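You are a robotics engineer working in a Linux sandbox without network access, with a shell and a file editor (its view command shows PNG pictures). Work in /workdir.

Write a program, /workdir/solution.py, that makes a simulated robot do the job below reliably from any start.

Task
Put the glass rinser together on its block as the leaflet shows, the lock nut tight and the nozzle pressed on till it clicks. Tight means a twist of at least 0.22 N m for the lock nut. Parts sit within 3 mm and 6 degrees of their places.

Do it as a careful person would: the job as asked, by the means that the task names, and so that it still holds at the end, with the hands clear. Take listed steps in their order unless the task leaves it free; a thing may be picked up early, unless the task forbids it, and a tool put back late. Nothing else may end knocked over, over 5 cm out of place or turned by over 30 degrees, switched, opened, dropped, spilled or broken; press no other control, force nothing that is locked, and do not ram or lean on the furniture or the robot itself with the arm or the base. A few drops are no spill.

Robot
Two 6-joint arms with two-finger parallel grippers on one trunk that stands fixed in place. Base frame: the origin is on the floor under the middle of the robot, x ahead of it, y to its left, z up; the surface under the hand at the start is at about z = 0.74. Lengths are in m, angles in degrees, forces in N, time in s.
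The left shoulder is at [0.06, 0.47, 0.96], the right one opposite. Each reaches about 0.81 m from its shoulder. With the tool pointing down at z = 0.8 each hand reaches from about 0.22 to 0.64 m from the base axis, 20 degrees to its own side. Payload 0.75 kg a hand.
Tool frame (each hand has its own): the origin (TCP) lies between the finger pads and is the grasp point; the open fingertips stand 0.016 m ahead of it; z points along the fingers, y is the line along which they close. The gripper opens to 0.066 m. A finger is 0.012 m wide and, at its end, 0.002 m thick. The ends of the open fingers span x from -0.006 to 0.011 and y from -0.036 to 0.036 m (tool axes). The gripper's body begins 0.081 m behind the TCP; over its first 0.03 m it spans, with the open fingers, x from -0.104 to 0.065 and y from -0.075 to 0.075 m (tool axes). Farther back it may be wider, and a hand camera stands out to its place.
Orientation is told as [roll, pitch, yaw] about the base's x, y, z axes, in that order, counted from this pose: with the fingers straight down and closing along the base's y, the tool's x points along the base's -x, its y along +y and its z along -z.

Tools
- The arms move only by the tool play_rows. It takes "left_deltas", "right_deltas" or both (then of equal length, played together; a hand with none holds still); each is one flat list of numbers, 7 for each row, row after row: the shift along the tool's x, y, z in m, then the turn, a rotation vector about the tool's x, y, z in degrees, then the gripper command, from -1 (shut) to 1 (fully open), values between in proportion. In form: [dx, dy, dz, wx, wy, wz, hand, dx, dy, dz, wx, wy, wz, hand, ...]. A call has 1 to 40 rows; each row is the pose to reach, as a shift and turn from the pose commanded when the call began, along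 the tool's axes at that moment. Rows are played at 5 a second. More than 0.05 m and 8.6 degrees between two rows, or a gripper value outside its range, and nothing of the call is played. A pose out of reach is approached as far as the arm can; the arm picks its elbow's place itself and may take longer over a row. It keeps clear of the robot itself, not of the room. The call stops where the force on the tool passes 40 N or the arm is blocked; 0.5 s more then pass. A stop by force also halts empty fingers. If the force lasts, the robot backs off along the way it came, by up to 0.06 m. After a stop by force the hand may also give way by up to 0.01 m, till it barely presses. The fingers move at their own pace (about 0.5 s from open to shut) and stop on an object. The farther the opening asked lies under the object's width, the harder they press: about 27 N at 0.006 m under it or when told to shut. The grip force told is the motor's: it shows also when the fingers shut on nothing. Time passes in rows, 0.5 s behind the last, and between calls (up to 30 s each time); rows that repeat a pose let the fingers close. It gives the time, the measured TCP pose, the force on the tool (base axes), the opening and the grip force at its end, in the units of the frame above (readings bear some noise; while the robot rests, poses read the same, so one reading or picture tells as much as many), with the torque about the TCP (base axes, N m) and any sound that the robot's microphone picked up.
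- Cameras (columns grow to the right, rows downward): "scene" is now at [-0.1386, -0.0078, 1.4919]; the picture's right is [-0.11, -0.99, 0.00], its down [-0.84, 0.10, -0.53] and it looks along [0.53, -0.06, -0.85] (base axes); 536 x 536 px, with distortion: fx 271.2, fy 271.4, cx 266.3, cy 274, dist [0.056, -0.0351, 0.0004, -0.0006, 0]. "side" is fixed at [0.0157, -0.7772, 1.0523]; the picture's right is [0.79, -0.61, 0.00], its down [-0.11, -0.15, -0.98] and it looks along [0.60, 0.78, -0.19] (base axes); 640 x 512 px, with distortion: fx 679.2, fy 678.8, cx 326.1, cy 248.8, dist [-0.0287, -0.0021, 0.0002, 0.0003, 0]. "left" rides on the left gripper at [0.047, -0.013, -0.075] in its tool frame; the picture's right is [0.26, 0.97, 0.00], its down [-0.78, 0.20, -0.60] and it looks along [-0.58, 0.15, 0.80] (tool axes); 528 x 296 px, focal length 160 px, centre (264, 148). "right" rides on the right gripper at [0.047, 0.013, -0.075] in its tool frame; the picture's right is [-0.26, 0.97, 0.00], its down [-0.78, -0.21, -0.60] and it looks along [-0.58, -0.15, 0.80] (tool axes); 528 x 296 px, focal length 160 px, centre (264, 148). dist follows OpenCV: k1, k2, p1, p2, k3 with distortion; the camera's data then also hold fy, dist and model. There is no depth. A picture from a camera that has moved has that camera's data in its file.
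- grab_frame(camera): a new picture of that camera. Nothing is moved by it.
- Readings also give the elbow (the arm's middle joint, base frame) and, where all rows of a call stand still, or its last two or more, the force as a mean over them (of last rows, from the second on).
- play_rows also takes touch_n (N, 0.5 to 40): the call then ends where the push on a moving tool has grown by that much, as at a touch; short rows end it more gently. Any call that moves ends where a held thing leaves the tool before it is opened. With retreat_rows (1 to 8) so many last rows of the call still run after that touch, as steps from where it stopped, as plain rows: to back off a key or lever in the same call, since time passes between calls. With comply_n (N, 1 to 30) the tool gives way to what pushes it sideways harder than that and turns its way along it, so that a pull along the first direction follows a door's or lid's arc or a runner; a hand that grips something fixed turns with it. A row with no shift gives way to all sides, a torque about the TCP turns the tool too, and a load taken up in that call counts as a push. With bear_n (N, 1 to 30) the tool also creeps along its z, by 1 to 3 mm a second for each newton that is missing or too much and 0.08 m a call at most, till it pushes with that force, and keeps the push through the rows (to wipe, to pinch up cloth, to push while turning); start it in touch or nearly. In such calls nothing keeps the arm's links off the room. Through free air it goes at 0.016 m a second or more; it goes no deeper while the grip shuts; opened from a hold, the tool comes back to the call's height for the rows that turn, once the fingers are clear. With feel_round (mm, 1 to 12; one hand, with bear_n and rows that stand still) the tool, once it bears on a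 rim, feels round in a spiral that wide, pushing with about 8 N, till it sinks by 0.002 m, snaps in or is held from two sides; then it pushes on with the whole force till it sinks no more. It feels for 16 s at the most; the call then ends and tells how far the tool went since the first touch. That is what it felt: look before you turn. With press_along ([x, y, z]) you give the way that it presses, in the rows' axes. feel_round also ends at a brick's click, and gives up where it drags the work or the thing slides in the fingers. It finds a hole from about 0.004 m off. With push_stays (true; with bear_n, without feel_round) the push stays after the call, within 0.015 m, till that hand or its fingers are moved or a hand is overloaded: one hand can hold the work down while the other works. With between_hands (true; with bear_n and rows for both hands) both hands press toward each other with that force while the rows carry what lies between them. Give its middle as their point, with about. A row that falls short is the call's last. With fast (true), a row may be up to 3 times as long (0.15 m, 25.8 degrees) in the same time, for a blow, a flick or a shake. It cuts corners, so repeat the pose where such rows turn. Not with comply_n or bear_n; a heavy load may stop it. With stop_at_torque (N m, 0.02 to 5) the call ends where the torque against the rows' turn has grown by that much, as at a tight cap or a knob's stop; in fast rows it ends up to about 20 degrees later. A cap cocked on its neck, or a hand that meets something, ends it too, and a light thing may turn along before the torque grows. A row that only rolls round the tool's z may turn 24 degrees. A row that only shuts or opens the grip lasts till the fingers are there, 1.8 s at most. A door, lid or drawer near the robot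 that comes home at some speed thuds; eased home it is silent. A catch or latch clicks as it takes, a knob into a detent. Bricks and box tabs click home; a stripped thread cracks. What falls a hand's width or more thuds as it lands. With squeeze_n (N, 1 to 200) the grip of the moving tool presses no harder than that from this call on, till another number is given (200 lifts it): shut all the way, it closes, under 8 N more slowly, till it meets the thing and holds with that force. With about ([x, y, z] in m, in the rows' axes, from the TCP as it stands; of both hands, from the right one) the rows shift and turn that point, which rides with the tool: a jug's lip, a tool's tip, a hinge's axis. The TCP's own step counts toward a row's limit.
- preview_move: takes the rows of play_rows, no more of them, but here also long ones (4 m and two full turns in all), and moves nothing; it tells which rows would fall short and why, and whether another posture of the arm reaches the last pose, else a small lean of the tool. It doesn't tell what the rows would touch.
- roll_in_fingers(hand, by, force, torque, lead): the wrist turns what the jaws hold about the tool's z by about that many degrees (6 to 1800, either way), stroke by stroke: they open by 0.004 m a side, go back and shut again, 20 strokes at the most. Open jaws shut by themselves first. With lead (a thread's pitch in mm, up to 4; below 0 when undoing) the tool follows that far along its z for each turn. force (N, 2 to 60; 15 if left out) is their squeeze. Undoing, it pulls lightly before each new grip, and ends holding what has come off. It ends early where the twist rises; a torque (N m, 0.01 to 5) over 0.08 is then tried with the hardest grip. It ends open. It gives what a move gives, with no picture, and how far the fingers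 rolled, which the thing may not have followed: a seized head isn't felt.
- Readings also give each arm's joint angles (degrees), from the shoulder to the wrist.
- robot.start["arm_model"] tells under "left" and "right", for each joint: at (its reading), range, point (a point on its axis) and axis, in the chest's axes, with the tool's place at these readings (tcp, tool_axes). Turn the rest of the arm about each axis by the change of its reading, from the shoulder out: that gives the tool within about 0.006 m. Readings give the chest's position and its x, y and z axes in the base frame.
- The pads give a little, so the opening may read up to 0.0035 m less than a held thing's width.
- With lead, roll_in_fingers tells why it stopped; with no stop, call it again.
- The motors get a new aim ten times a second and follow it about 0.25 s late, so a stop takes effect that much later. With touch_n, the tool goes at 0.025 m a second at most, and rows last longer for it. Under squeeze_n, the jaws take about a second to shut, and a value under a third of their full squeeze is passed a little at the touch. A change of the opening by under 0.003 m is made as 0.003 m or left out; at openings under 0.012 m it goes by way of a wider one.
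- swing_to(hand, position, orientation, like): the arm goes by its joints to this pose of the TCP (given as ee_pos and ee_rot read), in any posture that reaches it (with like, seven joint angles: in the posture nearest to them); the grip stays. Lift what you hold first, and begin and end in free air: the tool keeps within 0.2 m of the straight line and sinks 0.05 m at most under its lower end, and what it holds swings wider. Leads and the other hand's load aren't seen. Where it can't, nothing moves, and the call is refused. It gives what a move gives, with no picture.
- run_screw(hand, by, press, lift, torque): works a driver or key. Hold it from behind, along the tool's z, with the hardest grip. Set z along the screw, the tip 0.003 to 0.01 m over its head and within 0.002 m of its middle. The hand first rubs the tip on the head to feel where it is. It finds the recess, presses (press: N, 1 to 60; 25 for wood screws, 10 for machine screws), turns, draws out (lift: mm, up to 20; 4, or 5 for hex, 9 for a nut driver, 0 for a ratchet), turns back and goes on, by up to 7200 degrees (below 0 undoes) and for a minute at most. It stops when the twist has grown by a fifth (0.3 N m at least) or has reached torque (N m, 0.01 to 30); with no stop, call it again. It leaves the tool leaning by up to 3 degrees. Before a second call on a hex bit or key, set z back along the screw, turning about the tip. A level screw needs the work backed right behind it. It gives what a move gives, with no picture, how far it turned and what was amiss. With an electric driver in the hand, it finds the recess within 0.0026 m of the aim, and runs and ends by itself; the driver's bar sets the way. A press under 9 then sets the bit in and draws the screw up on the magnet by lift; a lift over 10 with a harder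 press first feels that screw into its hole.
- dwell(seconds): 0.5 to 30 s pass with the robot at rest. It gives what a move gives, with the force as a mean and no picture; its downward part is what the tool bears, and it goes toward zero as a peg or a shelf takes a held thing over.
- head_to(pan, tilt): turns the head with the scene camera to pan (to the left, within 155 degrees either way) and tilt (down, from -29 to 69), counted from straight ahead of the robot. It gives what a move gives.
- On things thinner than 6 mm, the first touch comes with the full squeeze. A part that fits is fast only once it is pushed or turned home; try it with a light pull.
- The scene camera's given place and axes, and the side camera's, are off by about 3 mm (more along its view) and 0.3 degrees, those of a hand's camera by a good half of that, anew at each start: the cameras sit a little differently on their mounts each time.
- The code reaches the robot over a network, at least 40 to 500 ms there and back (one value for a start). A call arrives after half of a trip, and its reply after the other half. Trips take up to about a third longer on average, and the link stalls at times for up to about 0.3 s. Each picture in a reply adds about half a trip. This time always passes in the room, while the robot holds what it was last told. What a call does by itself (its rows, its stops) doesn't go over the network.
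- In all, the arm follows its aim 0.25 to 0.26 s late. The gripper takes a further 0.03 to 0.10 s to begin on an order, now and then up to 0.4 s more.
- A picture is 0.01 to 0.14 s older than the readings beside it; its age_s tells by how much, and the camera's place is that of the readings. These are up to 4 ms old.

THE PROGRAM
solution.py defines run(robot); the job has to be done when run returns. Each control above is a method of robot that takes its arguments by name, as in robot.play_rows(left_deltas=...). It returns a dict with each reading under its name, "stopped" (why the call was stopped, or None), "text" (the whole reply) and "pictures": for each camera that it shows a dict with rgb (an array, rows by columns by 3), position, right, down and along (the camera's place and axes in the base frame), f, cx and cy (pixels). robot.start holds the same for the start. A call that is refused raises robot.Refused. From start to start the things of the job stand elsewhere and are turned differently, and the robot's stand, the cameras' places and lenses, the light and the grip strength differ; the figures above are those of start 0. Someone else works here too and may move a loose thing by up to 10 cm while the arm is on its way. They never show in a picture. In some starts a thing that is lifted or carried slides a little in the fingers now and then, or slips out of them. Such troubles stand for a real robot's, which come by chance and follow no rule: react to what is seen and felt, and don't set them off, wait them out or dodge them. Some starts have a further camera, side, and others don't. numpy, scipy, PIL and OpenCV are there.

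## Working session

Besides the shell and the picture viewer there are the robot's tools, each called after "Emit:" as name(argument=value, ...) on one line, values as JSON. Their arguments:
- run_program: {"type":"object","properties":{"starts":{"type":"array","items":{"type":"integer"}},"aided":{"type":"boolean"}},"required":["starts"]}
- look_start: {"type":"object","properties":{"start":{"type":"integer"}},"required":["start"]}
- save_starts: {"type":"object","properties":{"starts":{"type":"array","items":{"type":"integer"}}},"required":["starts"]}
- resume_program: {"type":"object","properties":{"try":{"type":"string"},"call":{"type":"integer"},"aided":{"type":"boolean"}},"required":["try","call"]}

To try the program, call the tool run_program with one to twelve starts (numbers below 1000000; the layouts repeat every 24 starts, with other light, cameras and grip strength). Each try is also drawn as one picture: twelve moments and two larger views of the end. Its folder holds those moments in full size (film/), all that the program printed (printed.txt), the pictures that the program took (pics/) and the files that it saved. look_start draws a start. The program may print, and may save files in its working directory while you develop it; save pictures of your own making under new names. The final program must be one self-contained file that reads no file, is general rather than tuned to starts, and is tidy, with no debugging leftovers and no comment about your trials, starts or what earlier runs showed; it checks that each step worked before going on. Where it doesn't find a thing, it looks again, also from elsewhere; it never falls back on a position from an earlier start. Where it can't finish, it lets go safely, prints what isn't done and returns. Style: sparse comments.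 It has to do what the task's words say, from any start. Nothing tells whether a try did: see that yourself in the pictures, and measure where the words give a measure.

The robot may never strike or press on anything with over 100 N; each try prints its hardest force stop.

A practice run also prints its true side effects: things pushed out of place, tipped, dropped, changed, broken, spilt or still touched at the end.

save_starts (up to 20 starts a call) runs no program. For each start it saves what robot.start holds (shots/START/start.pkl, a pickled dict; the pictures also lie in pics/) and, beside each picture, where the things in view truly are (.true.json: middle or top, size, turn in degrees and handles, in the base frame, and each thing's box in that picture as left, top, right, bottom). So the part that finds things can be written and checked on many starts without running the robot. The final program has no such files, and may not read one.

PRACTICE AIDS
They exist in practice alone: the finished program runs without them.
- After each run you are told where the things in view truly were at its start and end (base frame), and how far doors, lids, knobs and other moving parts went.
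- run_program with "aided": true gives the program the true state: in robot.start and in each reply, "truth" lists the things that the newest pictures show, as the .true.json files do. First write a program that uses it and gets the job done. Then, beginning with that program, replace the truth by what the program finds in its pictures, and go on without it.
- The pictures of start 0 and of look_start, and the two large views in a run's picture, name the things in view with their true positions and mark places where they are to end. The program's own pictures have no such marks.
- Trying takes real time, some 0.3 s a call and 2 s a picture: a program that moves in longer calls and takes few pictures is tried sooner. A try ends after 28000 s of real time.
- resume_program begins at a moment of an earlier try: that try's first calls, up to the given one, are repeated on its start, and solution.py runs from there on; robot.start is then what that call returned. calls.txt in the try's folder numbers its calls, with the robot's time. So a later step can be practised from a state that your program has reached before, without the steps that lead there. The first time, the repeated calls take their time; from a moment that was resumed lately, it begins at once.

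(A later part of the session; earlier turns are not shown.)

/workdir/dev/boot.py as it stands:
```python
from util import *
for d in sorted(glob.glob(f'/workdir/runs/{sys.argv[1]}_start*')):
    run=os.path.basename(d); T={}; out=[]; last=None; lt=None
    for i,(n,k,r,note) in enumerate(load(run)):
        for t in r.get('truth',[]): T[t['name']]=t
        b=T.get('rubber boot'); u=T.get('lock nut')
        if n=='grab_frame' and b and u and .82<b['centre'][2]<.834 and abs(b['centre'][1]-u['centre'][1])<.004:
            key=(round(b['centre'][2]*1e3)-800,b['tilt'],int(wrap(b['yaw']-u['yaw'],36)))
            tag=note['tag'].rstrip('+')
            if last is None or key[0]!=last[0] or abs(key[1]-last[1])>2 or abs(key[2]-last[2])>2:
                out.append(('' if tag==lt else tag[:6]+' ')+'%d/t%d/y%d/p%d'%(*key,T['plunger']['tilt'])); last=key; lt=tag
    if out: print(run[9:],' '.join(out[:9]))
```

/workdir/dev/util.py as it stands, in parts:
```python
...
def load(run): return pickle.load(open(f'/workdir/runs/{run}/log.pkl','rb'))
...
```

Emit:
run_program(starts=[162,163,164,165,166,167,168,169,170,171,172,173], aided=true)

```text
start 162: the program ran to its end; ended at 1300 s after 595 calls; force stops 0; side effects: none; picture: runs/061_start162/film.png
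truly, at the start (base frame, m): holding block middle [0.452, -0.068, 0.76], turned 83.0 degrees; valve body middle [0.468, 0.183, 0.769], turned 97.0 degrees; valve ball middle [0.606, 0.307, 0.746], turned -57.0 degrees; valve spring middle [0.412, 0.263, 0.753], turned 162.0 degrees; plunger middle [0.516, 0.295, 0.767], turned 116.0 degrees; rubber seal middle [0.538, 0.157, 0.755], turned -90.0 degrees; drip dish middle [0.593, -0.315, 0.754], turned -90.0 degrees; fibre washer middle [0.538, 0.079, 0.754], turned -90.0 degrees; rubber boot middle [0.651, 0.184, 0.752], turned -45.0 degrees; press star middle [0.472, -0.223, 0.76], turned -90.0 degrees; lock nut middle [0.615, 0.251, 0.75], turned 164.0 degrees; spray nozzle middle [0.463, -0.335, 0.756], turned -90.0 degrees; parts tray middle [0.538, -0.275, 0.751], turned -90.0 degrees; parts tray middle [0.538, 0.155, 0.748], turned -90.0 degrees
truly, at the end (base frame, m): holding block middle [0.448, -0.058, 0.76], turned 83.0 degrees; valve body middle [0.448, -0.058, 0.791], turned 82.0 degrees; valve ball middle [0.447, -0.059, 0.776], turned -25.0 degrees; valve spring middle [0.447, -0.058, 0.791], turned -133.0 degrees; plunger middle [0.449, -0.057, 0.827], turned 75.0 degrees; rubber seal middle [0.448, -0.058, 0.798], turned -79.0 degrees; drip dish middle [0.448, -0.059, 0.81], turned -51.0 degrees; fibre washer middle [0.448, -0.058, 0.805], turned -61.0 degrees; rubber boot middle [0.448, -0.058, 0.827], turned -99.0 degrees; press star middle [0.452, -0.06, 0.839], turned -49.0 degrees; lock nut middle [0.448, -0.058, 0.813], turned -178.0 degrees; spray nozzle middle [0.45, -0.057, 0.856], turned -55.0 degrees; parts tray middle [0.538, -0.275, 0.751], turned -90.0 degrees; parts tray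 middle [0.538, 0.155, 0.748], turned -90.0 degrees
The rinser is together: the lock nut took 0.36 N m and the nozzle clicked.

start 163: the program ran to its end; ended at 1249 s after 565 calls; force stops 0; side effects: none; picture: runs/061_start163/film.png
truly, at the start (base frame, m): holding block middle [0.512, 0.044, 0.76], turned -90.0 degrees; valve body middle [0.651, 0.257, 0.769], turned 179.0 degrees; valve ball middle [0.448, 0.286, 0.75], turned -54.0 degrees; valve spring middle [0.497, 0.413, 0.749], turned 94.0 degrees; plunger middle [0.449, 0.411, 0.767], turned -119.0 degrees; rubber seal middle [0.538, 0.257, 0.755], turned -90.0 degrees; drip dish middle [0.593, -0.215, 0.754], turned -90.0 degrees; fibre washer middle [0.538, 0.179, 0.754], turned -90.0 degrees; rubber boot middle [0.58, 0.425, 0.748], turned -63.0 degrees; press star middle [0.472, -0.123, 0.76], turned -90.0 degrees; lock nut middle [0.62, 0.205, 0.75], turned -90.0 degrees; spray nozzle middle [0.463, -0.235, 0.756], turned -90.0 degrees; parts tray middle [0.538, 0.255, 0.748], turned -90.0 degrees; parts tray middle [0.538, -0.175, 0.751], turned -90.0 degrees
truly, at the end (base frame, m): holding block middle [0.507, 0.032, 0.76], turned -98.0 degrees; valve body middle [0.506, 0.032, 0.791], turned 142.0 degrees; valve ball middle [0.505, 0.031, 0.776], turned -68.0 degrees; valve spring middle [0.507, 0.031, 0.791], turned 80.0 degrees; plunger middle [0.507, 0.033, 0.827], turned -157.0 degrees; rubber seal middle [0.507, 0.032, 0.798], turned -154.0 degrees; drip dish middle [0.507, 0.031, 0.81], turned -56.0 degrees; fibre washer middle [0.507, 0.031, 0.805], turned -65.0 degrees; rubber boot middle [0.507, 0.032, 0.827], turned -157.0 degrees; press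 star middle [0.512, 0.032, 0.839], turned -17.0 degrees; lock nut middle [0.506, 0.032, 0.813], turned -136.0 degrees; spray nozzle middle [0.509, 0.033, 0.856], turned -62.0 degrees; parts tray middle [0.538, 0.255, 0.748], turned -90.0 degrees; parts tray middle [0.538, -0.175, 0.751], turned -90.0 degrees
The rinser is together: the lock nut took 0.36 N m and the nozzle clicked.

start 164: the program ran to its end; ended at 1211 s after 556 calls; force stops 0; side effects: none; picture: runs/061_start164/film.png
truly, at the start (base frame, m): holding block middle [0.543, -0.016, 0.76], turned 169.0 degrees; valve body middle [0.458, 0.135, 0.769], turned -90.0 degrees; valve ball middle [0.458, 0.329, 0.758], turned -11.0 degrees; valve spring middle [0.421, 0.194, 0.753], turned -111.0 degrees; plunger middle [0.426, 0.274, 0.771], turned -5.0 degrees; rubber seal middle [0.538, 0.207, 0.755], turned -90.0 degrees; drip dish middle [0.593, -0.265, 0.754], turned -90.0 degrees; fibre washer middle [0.538, 0.129, 0.754], turned -90.0 degrees; rubber boot middle [0.623, 0.192, 0.752], turned -143.0 degrees; press star middle [0.472, -0.173, 0.76], turned -90.0 degrees; lock nut middle [0.611, 0.308, 0.75], turned 95.0 degrees; spray nozzle middle [0.463, -0.285, 0.756], turned -90.0 degrees; parts tray middle [0.538, 0.205, 0.748], turned -90.0 degrees; parts tray middle [0.538, -0.225, 0.751], turned -90.0 degrees
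truly, at the end (base frame, m): holding block middle [0.537, -0.001, 0.76], turned -174.0 degrees; valve body middle [0.537, -0.001, 0.791], turned -114.0 degrees; valve ball middle [0.536, -0.001, 0.776], turned -116.0 degrees; valve spring middle [0.538, -0.001, 0.791], turned 169.0 degrees; plunger middle [0.537, -0.002, 0.827], turned -61.0 degrees; rubber seal middle [0.537, -0.001, 0.798], turned -137.0 degrees; drip dish middle [0.536, -0.001, 0.81], turned -50.0 degrees; fibre washer middle [0.537, -0.001, 0.805], turned -59.0 degrees; rubber boot middle [0.537, -0.002, 0.827], turned -156.0 degrees; press star middle [0.538, -0.007, 0.839], turned -64.0 degrees; lock nut middle [0.537, -0.001, 0.813], turned 117.0 degrees; spray nozzle middle [0.537, -0.004, 0.856], turned -54.0 degrees; parts tray middle [0.538, -0.225, 0.751], turned -90.0 degrees; parts tray middle [0.538, 0.205, 0.748], turned -90.0 degrees
The rinser is together: the lock nut took 0.37 N m and the nozzle clicked.

start 165: the program ran to its end; ended at 1231 s after 585 calls; force stops 0; side effects: none; picture: runs/061_start165/film.png
truly, at the start (base frame, m): holding block middle [0.502, -0.011, 0.76], turned -92.0 degrees; valve body middle [0.458, 0.135, 0.769], turned -90.0 degrees; valve ball middle [0.629, 0.276, 0.75], turned -70.0 degrees; valve spring middle [0.415, 0.224, 0.753], turned -108.0 degrees; plunger middle [0.498, 0.365, 0.767], turned -9.0 degrees; rubber seal middle [0.538, 0.207, 0.755], turned -90.0 degrees; drip dish middle [0.592, -0.272, 0.754], turned -95.0 degrees; fibre washer middle [0.538, 0.129, 0.754], turned -90.0 degrees; rubber boot middle [0.608, 0.212, 0.752], turned 78.0 degrees; press star middle [0.48, -0.17, 0.76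], turned -95.0 degrees; lock nut middle [0.57, 0.367, 0.746], turned 172.0 degrees; spray nozzle middle [0.461, -0.28, 0.756], turned -95.0 degrees; parts tray middle [0.538, 0.205, 0.748], turned -90.0 degrees; parts tray middle [0.541, -0.227, 0.751], turned -95.0 degrees
truly, at the end (base frame, m): holding block middle [0.498, 0.0, 0.76], turned -92.0 degrees; valve body middle [0.497, 0.0, 0.791], turned -94.0 degrees; valve ball middle [0.497, 0.0, 0.776], turned -106.0 degrees; valve spring middle [0.498, 0.0, 0.791], turned 160.0 degrees; plunger middle [0.498, 0.001, 0.827], turned -64.0 degrees; rubber seal middle [0.497, 0.0, 0.798], turned -80.0 degrees; drip dish middle [0.498, 0.001, 0.81], turned -53.0 degrees; fibre washer middle [0.497, 0.0, 0.805], turned -65.0 degrees; rubber boot middle [0.498, 0.001, 0.827], turned 58.0 degrees; press star middle [0.502, 0.001, 0.839], turned -21.0 degrees; lock nut middle [0.497, 0.0, 0.813], turned 110.0 degrees; spray nozzle middle [0.499, 0.002, 0.856], turned -53.0 degrees; parts tray middle [0.541, -0.227, 0.751], turned -95.0 degrees; parts tray middle [0.538, 0.205, 0.748], turned -90.0 degrees
The rinser is together: the lock nut took 0.38 N m and the nozzle clicked.

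start 166: the program ran to its end; ended at 1297 s after 577 calls; force stops 0; side effects: none; picture: runs/061_start166/film.png
truly, at the start (base frame, m): holding block middle [0.502, 0.041, 0.76], turned -97.0 degrees; valve body middle [0.458, 0.185, 0.769], turned -90.0 degrees; valve spring middle [0.419, 0.303, 0.753], turned -169.0 degrees; plunger middle [0.526, 0.319, 0.771], turned -163.0 degrees; rubber seal middle [0.538, 0.257, 0.755], turned -90.0 degrees; drip dish middle [0.593, -0.22, 0.754], turned -93.0 degrees; fibre washer middle [0.538, 0.179, 0.754], turned -90.0 degrees; rubber boot middle [0.562, 0.361, 0.752], turned 0.0 degrees; press star middle [0.477, -0.122, 0.76], turned -93.0 degrees; lock nut middle [0.626, 0.238, 0.75], turned -153.0 degrees; spray nozzle middle [0.463, -0.233, 0.756], turned -93.0 degrees; parts tray middle [0.541, -0.177, 0.751], turned -93.0 degrees; parts tray middle [0.538, 0.255, 0.748], turned -90.0 degrees
truly, at the end (base frame, m): holding block middle [0.496, 0.026, 0.76], turned -88.0 degrees; valve body middle [0.496, 0.026, 0.791], turned -89.0 degrees; valve spring middle [0.495, 0.026, 0.791], turned 115.0 degrees; plunger middle [0.496, 0.025, 0.827], turned 153.0 degrees; rubber seal middle [0.496, 0.026, 0.798], turned -155.0 degrees; drip dish middle [0.495, 0.026, 0.81], turned -57.0 degrees; fibre washer middle [0.495, 0.026, 0.805], turned -67.0 degrees; rubber boot middle [0.495, 0.025, 0.827], turned 26.0 degrees; press star middle [0.494, 0.02, 0.839], turned -114.0 degrees; lock nut middle [0.496, 0.026, 0.813], turned 152.0 degrees; spray nozzle middle [0.495, 0.023, 0.856], turned -61.0 degrees; parts tray middle [0.538, 0.255, 0.748], turned -90.0 degrees; parts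 tray middle [0.541, -0.177, 0.751], turned -93.0 degrees
The rinser is together: the lock nut took 0.37 N m and the nozzle clicked.

start 167: the program ran to its end; ended at 1405 s after 615 calls; force stops 0; side effects: none; picture: runs/061_start167/film.png
truly, at the start (base frame, m): holding block middle [0.487, -0.006, 0.76], turned -85.0 degrees; valve body middle [0.423, 0.18, 0.769], turned 134.0 degrees; valve ball middle [0.657, 0.222, 0.75], turned 145.0 degrees; valve spring middle [0.477, 0.293, 0.753], turned -41.0 degrees; plunger middle [0.547, 0.366, 0.767], turned 88.0 degrees; rubber seal middle [0.538, 0.207, 0.755], turned -90.0 degrees; drip dish middle [0.591, -0.258, 0.754], turned -90.0 degrees; fibre washer middle [0.538, 0.129, 0.754], turned -90.0 degrees; rubber boot middle [0.601, 0.28, 0.752], turned 76.0 degrees; press star middle [0.47, -0.167, 0.76], turned -90.0 degrees; lock nut middle [0.598, 0.175, 0.75], turned -95.0 degrees; spray nozzle middle [0.461, -0.278, 0.756], turned -90.0 degrees; parts tray middle [0.538, 0.205, 0.748], turned -90.0 degrees; parts tray middle [0.536, -0.218, 0.751], turned -90.0 degrees
truly, at the end (base frame, m): holding block middle [0.477, 0.009, 0.76], turned -101.0 degrees; valve body middle [0.477, 0.009, 0.791], turned 81.0 degrees; valve ball middle [0.477, 0.01, 0.776], turned 78.0 degrees; valve spring middle [0.478, 0.009, 0.791], turned -98.0 degrees; plunger middle [0.477, 0.007, 0.827], turned 51.0 degrees; rubber seal middle [0.476, 0.009, 0.798], turned -169.0 degrees; drip dish middle [0.476, 0.009, 0.81], turned -51.0 degrees; fibre washer middle [0.476, 0.009, 0.805], turned -60.0 degrees; rubber boot middle [0.477, 0.008, 0.827], turned 63.0 degrees; press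 star middle [0.48, 0.005, 0.839], turned -18.0 degrees; lock nut middle [0.477, 0.009, 0.813], turned -135.0 degrees; spray nozzle middle [0.477, 0.006, 0.856], turned -43.0 degrees; parts tray middle [0.536, -0.218, 0.751], turned -90.0 degrees; parts tray middle [0.538, 0.205, 0.748], turned -90.0 degrees
The rinser is together: the lock nut took 0.36 N m and the nozzle clicked.

start 168: the program ran to its end; ended at 1219 s after 546 calls; force stops 0; side effects: none; picture: runs/061_start168/film.png
truly, at the start (base frame, m): holding block middle [0.502, -0.051, 0.76], turned -92.0 degrees; valve body middle [0.458, 0.085, 0.769], turned -90.0 degrees; valve spring middle [0.523, 0.303, 0.749], turned -96.0 degrees; plunger middle [0.443, 0.169, 0.771], turned 10.0 degrees; rubber seal middle [0.538, 0.157, 0.755], turned -90.0 degrees; drip dish middle [0.599, -0.309, 0.754], turned -92.0 degrees; fibre washer middle [0.538, 0.079, 0.754], turned -90.0 degrees; rubber boot middle [0.437, 0.263, 0.752], turned -60.0 degrees; press star middle [0.482, -0.213, 0.76], turned -92.0 degrees; lock nut middle [0.643, 0.244, 0.75], turned -95.0 degrees; spray nozzle middle [0.469, -0.324, 0.756], turned -92.0 degrees; parts tray middle [0.546, -0.267, 0.751], turned -92.0 degrees; parts tray middle [0.538, 0.155, 0.748], turned -90.0 degrees
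truly, at the end (base frame, m): holding block middle [0.497, -0.039, 0.76], turned -98.0 degrees; valve body middle [0.496, -0.039, 0.791], turned -99.0 degrees; valve spring middle [0.495, -0.04, 0.791], turned -125.0 degrees; plunger middle [0.496, -0.038, 0.827], turned -9.0 degrees; rubber seal middle [0.496, -0.038, 0.798], turned -74.0 degrees; drip dish middle [0.496, -0.039, 0.81], turned -49.0 degrees; fibre washer middle [0.496, -0.039, 0.805], turned -58.0 degrees; rubber boot middle [0.496, -0.038, 0.827], turned 1.0 degrees; press star middle [0.5, -0.038, 0.84], turned -18.0 degrees; lock nut middle [0.496, -0.039, 0.813], turned -122.0 degrees; spray nozzle middle [0.496, -0.036, 0.856], turned -47.0 degrees; parts tray middle [0.546, -0.267, 0.751], turned -92.0 degrees; parts tray middle [0.537, 0.156, 0.748], turned -90.0 degrees
The rinser is together: the lock nut took 0.47 N m and the nozzle clicked.

start 169: the program ran to its end; ended at 1312 s after 605 calls; force stops 0; side effects: none; picture: runs/061_start169/film.png
truly, at the start (base frame, m): holding block middle [0.511, 0.049, 0.76], turned -92.0 degrees; valve body middle [0.477, 0.183, 0.769], turned -56.0 degrees; valve ball middle [0.582, 0.268, 0.75], turned -23.0 degrees; valve spring middle [0.558, 0.424, 0.749], turned 87.0 degrees; plunger middle [0.423, 0.304, 0.771], turned 132.0 degrees; rubber seal middle [0.538, 0.257, 0.755], turned -90.0 degrees; drip dish middle [0.594, -0.199, 0.754], turned -88.0 degrees; fibre washer middle [0.538, 0.179, 0.754], turned -90.0 degrees; rubber boot middle [0.396, 0.396, 0.748], turned 135.0 degrees; press star middle [0.47, -0.113, 0.76], turned -88.0 degrees; lock nut middle [0.579, 0.339, 0.75], turned -144.0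 degrees; spray nozzle middle [0.465, -0.225, 0.756], turned -88.0 degrees; parts tray middle [0.538, 0.255, 0.748], turned -90.0 degrees; parts tray middle [0.538, -0.162, 0.751], turned -88.0 degrees
truly, at the end (base frame, m): holding block middle [0.505, 0.034, 0.76], turned -85.0 degrees; valve body middle [0.504, 0.035, 0.791], turned -85.0 degrees; valve ball middle [0.504, 0.036, 0.776], turned -100.0 degrees; valve spring middle [0.504, 0.034, 0.791], turned 3.0 degrees; plunger middle [0.504, 0.034, 0.827], turned 93.0 degrees; rubber seal middle [0.505, 0.035, 0.798], turned -156.0 degrees; drip dish middle [0.504, 0.035, 0.81], turned -48.0 degrees; fibre washer middle [0.504, 0.035, 0.805], turned -66.0 degrees; rubber boot middle [0.504, 0.034, 0.827], turned 70.0 degrees; press star middle [0.501, 0.03, 0.839], turned -124.0 degrees; lock nut middle [0.504, 0.035, 0.813], turned 161.0 degrees; spray nozzle middle [0.503, 0.032, 0.856], turned -62.0 degrees; parts tray middle [0.538, 0.255, 0.748], turned -90.0 degrees; parts tray middle [0.538, -0.162, 0.751], turned -88.0 degrees
The rinser is together: the lock nut took 0.40 N m and the nozzle clicked.

start 170: the program ran to its end; ended at 1337 s after 619 calls; force stops 0; side effects: none; picture: runs/061_start170/film.png
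truly, at the start (base frame, m): holding block middle [0.483, 0.09, 0.76], turned 11.0 degrees; valve body middle [0.591, 0.405, 0.769], turned 143.0 degrees; valve ball middle [0.495, 0.394, 0.75], turned 151.0 degrees; valve spring middle [0.447, 0.243, 0.753], turned 145.0 degrees; plunger middle [0.653, 0.234, 0.771], turned -23.0 degrees; rubber seal middle [0.538, 0.307, 0.755], turned -90.0 degrees; drip dish middle [0.599, -0.169, 0.754], turned -89.0 degrees; fibre washer middle [0.538, 0.229, 0.754], turned -90.0 degrees; rubber boot middle [0.643, 0.324, 0.752], turned -95.0 degrees; press star middle [0.477, -0.079, 0.76], turned -89.0 degrees; lock nut middle [0.468, 0.47, 0.746], turned -30.0 degrees; spray nozzle middle [0.47, -0.191, 0.756], turned -89.0 degrees; parts tray middle [0.544, -0.13, 0.751], turned -89.0 degrees
truly, at the end (base frame, m): holding block middle [0.483, 0.082, 0.76], turned 11.0 degrees; valve body middle [0.482, 0.082, 0.791], turned 71.0 degrees; valve ball middle [0.481, 0.082, 0.776], turned 113.0 degrees; valve spring middle [0.482, 0.081, 0.791], turned 108.0 degrees; plunger middle [0.483, 0.082, 0.827], turned -60.0 degrees; rubber seal middle [0.482, 0.081, 0.798], turned -158.0 degrees; drip dish middle [0.482, 0.082, 0.81], turned -37.0 degrees; fibre washer middle [0.482, 0.082, 0.805], turned -68.0 degrees; rubber boot middle [0.483, 0.082, 0.827], turned -162.0 degrees; press star middle [0.486, 0.079, 0.839], turned -69.0 degrees; lock nut middle [0.482, 0.082, 0.813], turned -109.0 degrees; spray nozzle middle [0.485, 0.082, 0.856], turned -53.0 degrees; parts tray middle [0.538, 0.305, 0.748], turned -90.0 degrees; parts tray middle [0.544, -0.13, 0.751], turned -89.0 degrees
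The rinser is together: the lock nut took 0.36 N m and the nozzle clicked.

start 171: the program ran to its end; ended at 1228 s after 575 calls; force stops 0; side effects: none; picture: runs/061_start171/film.png
truly, at the start (base frame, m): holding block middle [0.462, 0.035, 0.76], turned -87.0 degrees; valve body middle [0.629, 0.265, 0.769], turned 142.0 degrees; valve ball middle [0.44, 0.286, 0.75], turned 61.0 degrees; valve spring middle [0.613, 0.202, 0.753], turned -159.0 degrees; plunger middle [0.61, 0.367, 0.771], turned 166.0 degrees; rubber seal middle [0.538, 0.257, 0.755], turned -90.0 degrees; drip dish middle [0.601, -0.216, 0.754], turned -87.0 degrees; fibre washer middle [0.538, 0.179, 0.754], turned -90.0 degrees; rubber boot middle [0.449, 0.419, 0.748], turned -179.0 degrees; press star middle [0.476, -0.13, 0.76], turned -87.0 degrees; lock nut middle [0.616, 0.423, 0.746], turned 20.0 degrees; spray nozzle middle [0.472, -0.242, 0.756], turned -87.0 degrees; parts tray middle [0.538, 0.255, 0.748], turned -90.0 degrees; parts tray middle [0.544, -0.178, 0.751], turned -87.0 degrees
truly, at the end (base frame, m): holding block middle [0.453, 0.021, 0.76], turned -81.0 degrees; valve body middle [0.453, 0.021, 0.791], turned 96.0 degrees; valve ball middle [0.455, 0.021, 0.776], turned 35.0 degrees; valve spring middle [0.454, 0.021, 0.791], turned -179.0 degrees; plunger middle [0.452, 0.021, 0.827], turned 126.0 degrees; rubber seal middle [0.453, 0.022, 0.798], turned -160.0 degrees; drip dish middle [0.453, 0.02, 0.81], turned -41.0 degrees; fibre washer middle [0.453, 0.021, 0.805], turned -71.0 degrees; rubber boot middle [0.452, 0.021, 0.827], turned 119.0 degrees; press star middle [0.448, 0.018, 0.839], turned -141.0 degrees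; lock nut middle [0.453, 0.021, 0.813], turned -44.0 degrees; spray nozzle middle [0.45, 0.02, 0.856], turned -62.0 degrees; parts tray middle [0.538, 0.255, 0.748], turned -90.0 degrees; parts tray middle [0.544, -0.178, 0.751], turned -87.0 degrees
The rinser is together: the lock nut took 0.36 N m and the nozzle clicked.

start 172: the program ran to its end; ended at 1216 s after 547 calls; force stops 0; side effects: none; picture: runs/061_start172/film.png
truly, at the start (base frame, m): holding block middle [0.529, 0.097, 0.76], turned 100.0 degrees; valve body middle [0.439, 0.231, 0.769], turned -18.0 degrees; valve ball middle [0.417, 0.315, 0.75], turned 58.0 degrees; valve spring middle [0.498, 0.405, 0.753], turned -155.0 degrees; plunger middle [0.611, 0.34, 0.771], turned -175.0 degrees; rubber seal middle [0.538, 0.307, 0.755], turned -90.0 degrees; drip dish middle [0.593, -0.165, 0.754], turned -90.0 degrees; fibre washer middle [0.538, 0.229, 0.754], turned -90.0 degrees; rubber boot middle [0.472, 0.468, 0.748], turned -173.0 degrees; press star middle [0.472, -0.073, 0.76], turned -90.0 degrees; lock nut middle [0.608, 0.277, 0.75], turned 61.0 degrees; spray nozzle middle [0.463, -0.185, 0.756], turned -90.0 degrees; parts tray middle [0.538, 0.305, 0.748], turned -90.0 degrees; parts tray middle [0.538, -0.125, 0.751], turned -90.0 degrees; glass rinser leaflet middle [0.811, 0.186, 0.873], turned -88.0 degrees
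truly, at the end (base frame, m): holding block middle [0.528, 0.086, 0.76], turned 100.0 degrees; valve body middle [0.527, 0.086, 0.791], turned -80.0 degrees; valve ball middle [0.526, 0.087, 0.776], turned -38.0 degrees; valve spring middle [0.527, 0.085, 0.791], turned 99.0 degrees; plunger middle [0.528, 0.085, 0.827], turned 133.0 degrees; rubber seal middle [0.527, 0.086, 0.798], turned -155.0 degrees; drip dish middle [0.527, 0.085, 0.81], turned -37.0 degrees; fibre washer middle [0.528, 0.085, 0.805], turned -70.0 degrees; rubber boot middle [0.527, 0.085, 0.827], turned 115.0 degrees; press star middle [0.528, 0.08, 0.839], turned -94.0 degrees; lock nut middle [0.527, 0.086, 0.813], turned -12.0 degrees; spray nozzle middle [0.528, 0.083, 0.856], turned -70.0 degrees; parts tray middle [0.538, 0.305, 0.748], turned -90.0 degrees; parts tray middle [0.538, -0.125, 0.751], turned -90.0 degrees
The rinser is together: the lock nut took 0.40 N m and the nozzle clicked.

start 173: the program ran to its end; ended at 1233 s after 579 calls; force stops 0; side effects: none; picture: runs/061_start173/film.png
truly, at the start (base frame, m): holding block middle [0.513, 0.04, 0.76], turned -90.0 degrees; valve body middle [0.488, 0.326, 0.769], turned 147.0 degrees; valve ball middle [0.478, 0.184, 0.75], turned 66.0 degrees; valve spring middle [0.664, 0.255, 0.753], turned 102.0 degrees; plunger middle [0.499, 0.428, 0.767], turned -4.0 degrees; rubber seal middle [0.538, 0.257, 0.755], turned -90.0 degrees; drip dish middle [0.593, -0.206, 0.754], turned -91.0 degrees; fibre washer middle [0.538, 0.179, 0.754], turned -90.0 degrees; rubber boot middle [0.556, 0.424, 0.748], turned -40.0 degrees; press star middle [0.474, -0.112, 0.76], turned -91.0 degrees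; lock nut middle [0.63, 0.317, 0.75], turned 158.0 degrees; spray nozzle middle [0.462, -0.223, 0.756], turned -91.0 degrees; parts tray middle [0.538, 0.255, 0.748], turned -90.0 degrees; parts tray middle [0.539, -0.165, 0.751], turned -91.0 degrees
truly, at the end (base frame, m): holding block middle [0.509, 0.027, 0.76], turned -86.0 degrees; valve body middle [0.508, 0.027, 0.791], turned 94.0 degrees; valve ball middle [0.508, 0.026, 0.776], turned 28.0 degrees; valve spring middle [0.508, 0.028, 0.791], turned 32.0 degrees; plunger middle [0.508, 0.028, 0.827], turned -55.0 degrees; rubber seal middle [0.508, 0.028, 0.798], turned -156.0 degrees; drip dish middle [0.508, 0.027, 0.81], turned -58.0 degrees; fibre washer middle [0.508, 0.027, 0.805], turned -67.0 degrees; rubber boot middle [0.508, 0.028, 0.827], turned -97.0 degrees; press star middle [0.511, 0.028, 0.84], turned -30.0 degrees; lock nut middle [0.508, 0.027, 0.813], turned 106.0 degrees; spray nozzle middle [0.508, 0.03, 0.856], turned -59.0 degrees; parts tray middle [0.538, 0.255, 0.748], turned -90.0 degrees; parts tray middle [0.539, -0.165, 0.751], turned -91.0 degrees
The rinser is together: the lock nut took 0.36 N m and the nozzle clicked.
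```

```bash
cd /workdir/dev; mkdir -p ../bak/061; cp ../src/*.py ../bak/061/; python3 sum.py 061 260 | cut -c1-260 | grep -v '^==.*clicked.$' ; python3 boot.py 061 | cut -c1-170; grep -h 'rests' ../runs/061_*/dev.txt
```

```text
   CAUGHT plunger
   CAUGHT washer
   put_the_block_back ! 573 right hand out of reach, approached as far as the arm can: row 30 
   seal_held: the seal is not in its place; seal_held+: the seal is not in its place; put_the_block_back ! 603 right hand out of reach, approached as far as the arm can: row 30 
   CAUGHT washer
   CAUGHT seal x3
   put_the_block_back ! 564 left hand out of reach, approached as far as the arm can: row 29 (
   CAUGHT washer
   CAUGHT seal; CAUGHT star
162 boot_h 32/t1/y17/p6 27/t2/y17/p5 put_th 27/t4/y9/p2
163 boot_h 31/t4/y17/p5 28/t4/y17/p5 27/t2/y16/p4 nozzle 28/t3/y14/p7 put_th 27/t0/y15/p3
164 boot_h 31/t2/y-17/p5 27/t2/y-18/p4 nozzle 28/t3/y17/p6 put_th 27/t0/y16/p3
165 boot_h 31/t3/y17/p6 28/t2/y17/p5 27/t0/y-18/p4
166 boot_h 32/t5/y-17/p5 28/t4/y-17/p5 27/t0/y-18/p4
167 boot_h 27/t3/y-17/p4 27/t0/y-17/p3
168 boot_h 33/t4/y15/p4 27/t3/y15/p3 27/t0/y15/p4
169 boot_h 29/t7/y-18/p3 27/t7/y-18/p2 27/t0/y-18/p1 nozzle 27/t0/y17/p2
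170 boot_h 32/t3/y-18/p5 27/t3/y-18/p5 27/t6/y-17/p1 nozzle 27/t0/y-17/p4
171 boot_h 30/t1/y-18/p5 27/t0/y-18/p4 star_h 27/t0/y17/p4 nozzle 27/t0/y-17/p2
172 boot_h 31/t4/y-18/p5 27/t2/y-18/p5
173 boot_h 32/t5/y15/p6 27/t4/y15/p3 star_h 27/t0/y15/p4
  rests [ 1.  -0.5  1.5] <boot [345, 2, 827] [819, 836] t2 y-93.0>
  rests [ 0.4 -0.9  3.2] <boot [345, 7, 828] [818, 837] t4 y-152.0>
  rests [ 0.8 -0.1  1.8] <boot [340, 9, 827] [819, 836] t2 y-161.0>
  rests [0.2 0.  1. ] <boot [337, 9, 828] [819, 836] t2 y53.0>
  rests [ 1.  -1.3  4.3] <boot [332, 5, 828] [819, 836] t4 y28.0>
  rests [1.5 1.1 0.9] <boot [344, 5, 827] [819, 836] t3 y58.0>
  rests [-0.2 -1.2  2. ] <boot [344, 3, 827] [818, 836] t3 y-7.0>
  rests [0.8 0.5 4. ] <boot [350, 6, 827] [817, 837] t7 y70.0>
  rests [1.6 0.1 2.3] <boot [346, 12, 827] [819, 836] t3 y-161.0>
  rests [ 1.  -0.3  2.8] <boot [345, 8, 827] [819, 835] t0 y124.0>
  rests [0.8 0.  4.8] <boot [346, 7, 827] [819, 836] t2 y117.0>
  rests [ 1.3 -1.1  2.9] <boot [345, 11, 827] [818, 836] t4 y-95.0>
```

```bash
cd /workdir; ls start0 start0/pics shots | head -40; f=$(ls shots/0/pics/*scene*.true.json 2>/dev/null || ls shots/*/pics/*scene*.true.json | head -1); python3 -c "
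import json,sys
d=json.load(open('$f'))
print(json.dumps(d)[:3500])"
```

```text
shots:
0
1
10
11
12
13
14
15
16
17
18
19
2
20
21
22
23
3
4
5
6
7
8
9

start0:
pics

start0/pics:
000_left.json
000_left.png
000_right.json
000_right.png
000_scene.json
000_scene.png
000_side.json
000_side.png
{"time_s": 0.0, "things": [{"name": "holding block", "centre": [0.502, -0.051, 0.76], "size": [0.12, 0.12, 0.04], "yaw": -92.0, "tilt": 0, "foot_top_z": [0.74, 0.78], "box": [240, 216, 274, 248]}, {"name": "valve body", "centre": [0.458, 0.085, 0.769], "size": [0.04, 0.04, 0.05], "yaw": -90.0, "tilt": 0, "foot_top_z": [0.744, 0.794], "box": [213, 236, 225, 251]}, {"name": "valve ball", "centre": [0.579, 0.32, 0.746], "size": [0.012, 0.012, 0.012], "yaw": -176.0, "tilt": 0, "foot_top_z": [0.74, 0.752]}, {"name": "valve spring", "centre": [0.523, 0.303, 0.749], "size": [0.012, 0.012, 0.018], "yaw": -96.0, "tilt": 0, "foot_top_z": [0.74, 0.758]}, {"name": "plunger", "centre": [0.443, 0.169, 0.771], "size": [0.014, 0.014, 0.054], "yaw": 10.0, "tilt": 0, "foot_top_z": [0.744, 0.798], "box": [191, 242, 197, 255]}, {"name": "rubber seal", "centre": [0.538, 0.157, 0.755], "size": [0.05, 0.048, 0.004], "yaw": -90.0, "tilt": 0, "foot_top_z": [0.753, 0.757], "box": [192, 225, 206, 235]}, {"name": "drip dish", "centre": [0.599, -0.31, 0.754], "size": [0.127, 0.127, 0.02], "yaw": -92.0, "tilt": 0, "foot_top_z": [0.744, 0.764], "box": [306, 194, 340, 221]}, {"name": "fibre washer", "centre": [0.538, 0.079, 0.754], "size": [0.04, 0.038, 0.003], "yaw": -90.0, "tilt": 0, "foot_top_z": [0.753, 0.756], "box": [215, 224, 226, 233]}, {"name": "rubber boot", "centre": [0.437, 0.263, 0.752], "size": [0.027, 0.025, 0.016], "yaw": -60.0, "tilt": 0, "foot_top_z": [0.744, 0.76], "box": [161, 251, 171, 261]}, {"name":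 "press star", "centre": [0.482, -0.213, 0.76], "size": [0.089, 0.094, 0.008], "yaw": -92.0, "tilt": 0, "foot_top_z": [0.756, 0.764], "box": [291, 221, 316, 242]}, {"name": "lock nut", "centre": [0.643, 0.244, 0.75], "size": [0.038, 0.036, 0.012], "yaw": -95.0, "tilt": 0, "foot_top_z": [0.744, 0.756], "box": [170, 207, 177, 217]}, {"name": "spray nozzle", "centre": [0.469, -0.325, 0.756], "size": [0.017, 0.017, 0.024], "yaw": -92.0, "tilt": 0, "foot_top_z": [0.744, 0.768], "box": [332, 229, 337, 236]}, {"name": "parts tray", "centre": [0.538, 0.155, 0.748], "size": [0.25, 0.27, 0.016], "yaw": -90.0, "tilt": 0, "foot_top_z": [0.74, 0.756], "box": [160, 202, 237, 266]}, {"name": "parts tray", "centre": [0.546, -0.267, 0.751], "size": [0.25, 0.27, 0.023], "yaw": -92.0, "tilt": 0, "foot_top_z": [0.74, 0.763], "box": [278, 192, 356, 251]}]}
```

View /workdir/dev/l.png

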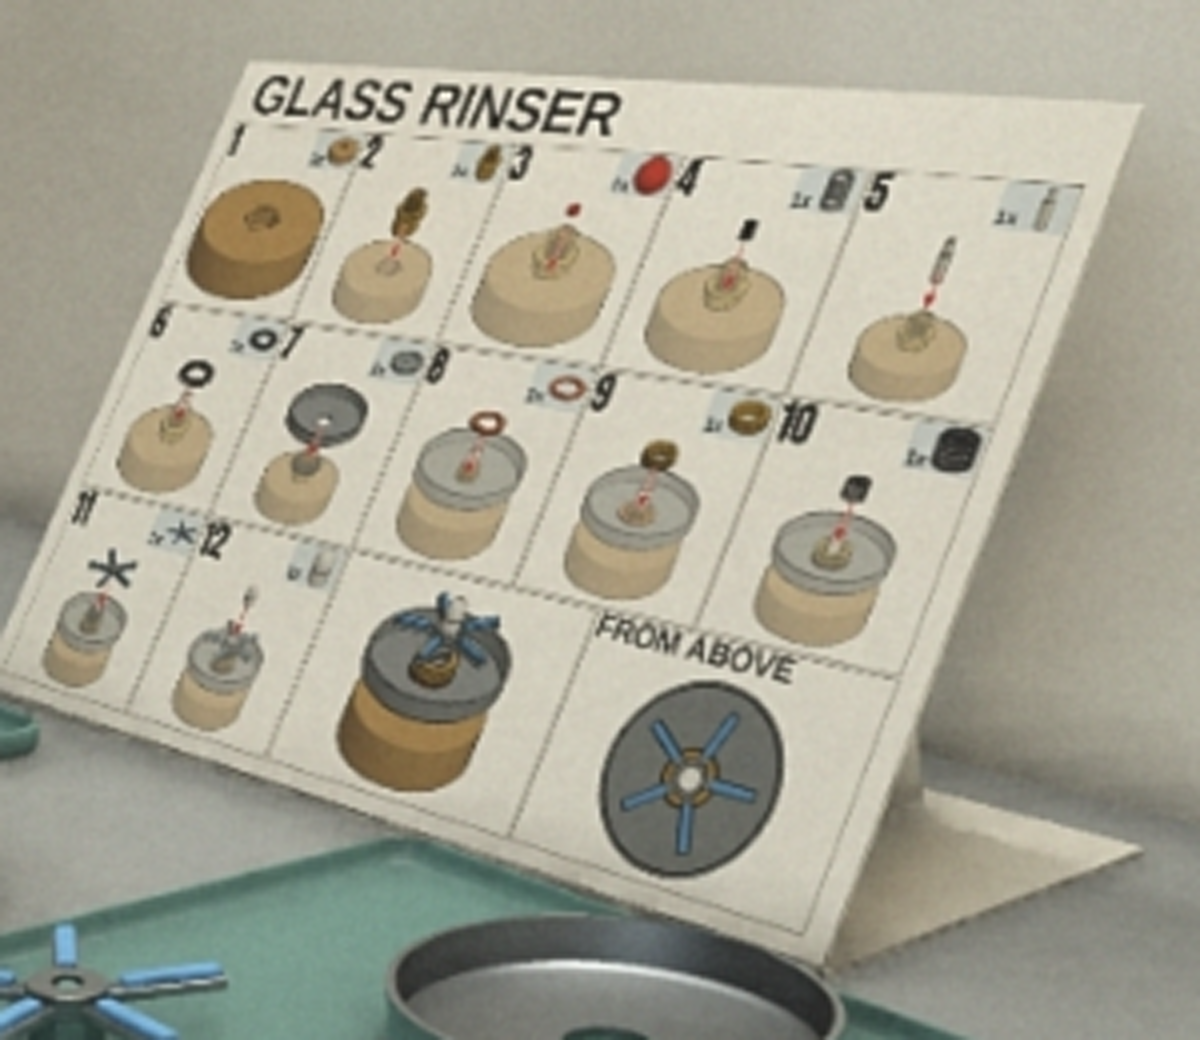

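```bash
cd /workdir; python3 dev/final.py; cp solution.py bak/061/solution_final.py; grep -n 'say(\|TRUTH\|# dev\|open(\|\.tried\|report(' solution.py; head -20 solution.py; sed -n '/def set_down/,/def mount/p' solution.py; grep -h 'out of reach' runs/061_*/dev.txt | cut -c1-220
```

```text
undefined mishap 1680
1715 lines; over 125: []
"""Put the glass rinser together on its block, in the leaflet's order.

The hand cameras calibrate the arms on the trays and find the parts by colour and edges. The block is drawn to where
both hands reach straight down, the parts go on one by one, each looked at in the fingers and on the stack, and the
block is pushed back to its place.
"""
from collections import namedtuple
from itertools import product

import cv2
import numpy as np
from scipy.spatial import ConvexHull
from scipy.spatial.transform import Rotation

# ---------------------------------------------------------------- geometry
UP = np.array([0.0, 0.0, 1.0])
DOWN_POSE = np.diag([-1.0, 1.0, -1.0])
SIDE = {'left': 1.0, 'right': -1.0}
UPPER, CRANK, FORE, HAND = 0.30585, np.radians(11.227), 0.3, 0.1997

    def set_down(self):
        """Lower the boot till it rests on the nut. If it were dropped, it could cock in the nut's bore."""
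        arm = self.arm
        for _ in range(3):
            high = (arm.pose @ self.held.pose)[2, 3] - TABLE - PARTS['boot'].seat * MM
            if high > 0:
                arm.move(shifted(arm.target, -UP * min(high + 0.5 * MM, 4 * MM)), speed=0.008)

    def mount(self, name):
   ! 573 right hand out of reach, approached as far as the arm can: row 30 (row 30: the arm would meet the robot's body; short by 0.011 m and 0.0 degrees)
   ! 603 right hand out of reach, approached as far as the arm can: row 30 (row 30: the arm would meet the robot's body; short by 0.008 m and 0.0 degrees)
   ! 564 left hand out of reach, approached as far as the arm can: row 29 (row 29: the arm would meet the robot's body; short by 0.007 m and 0.0 degrees)
```

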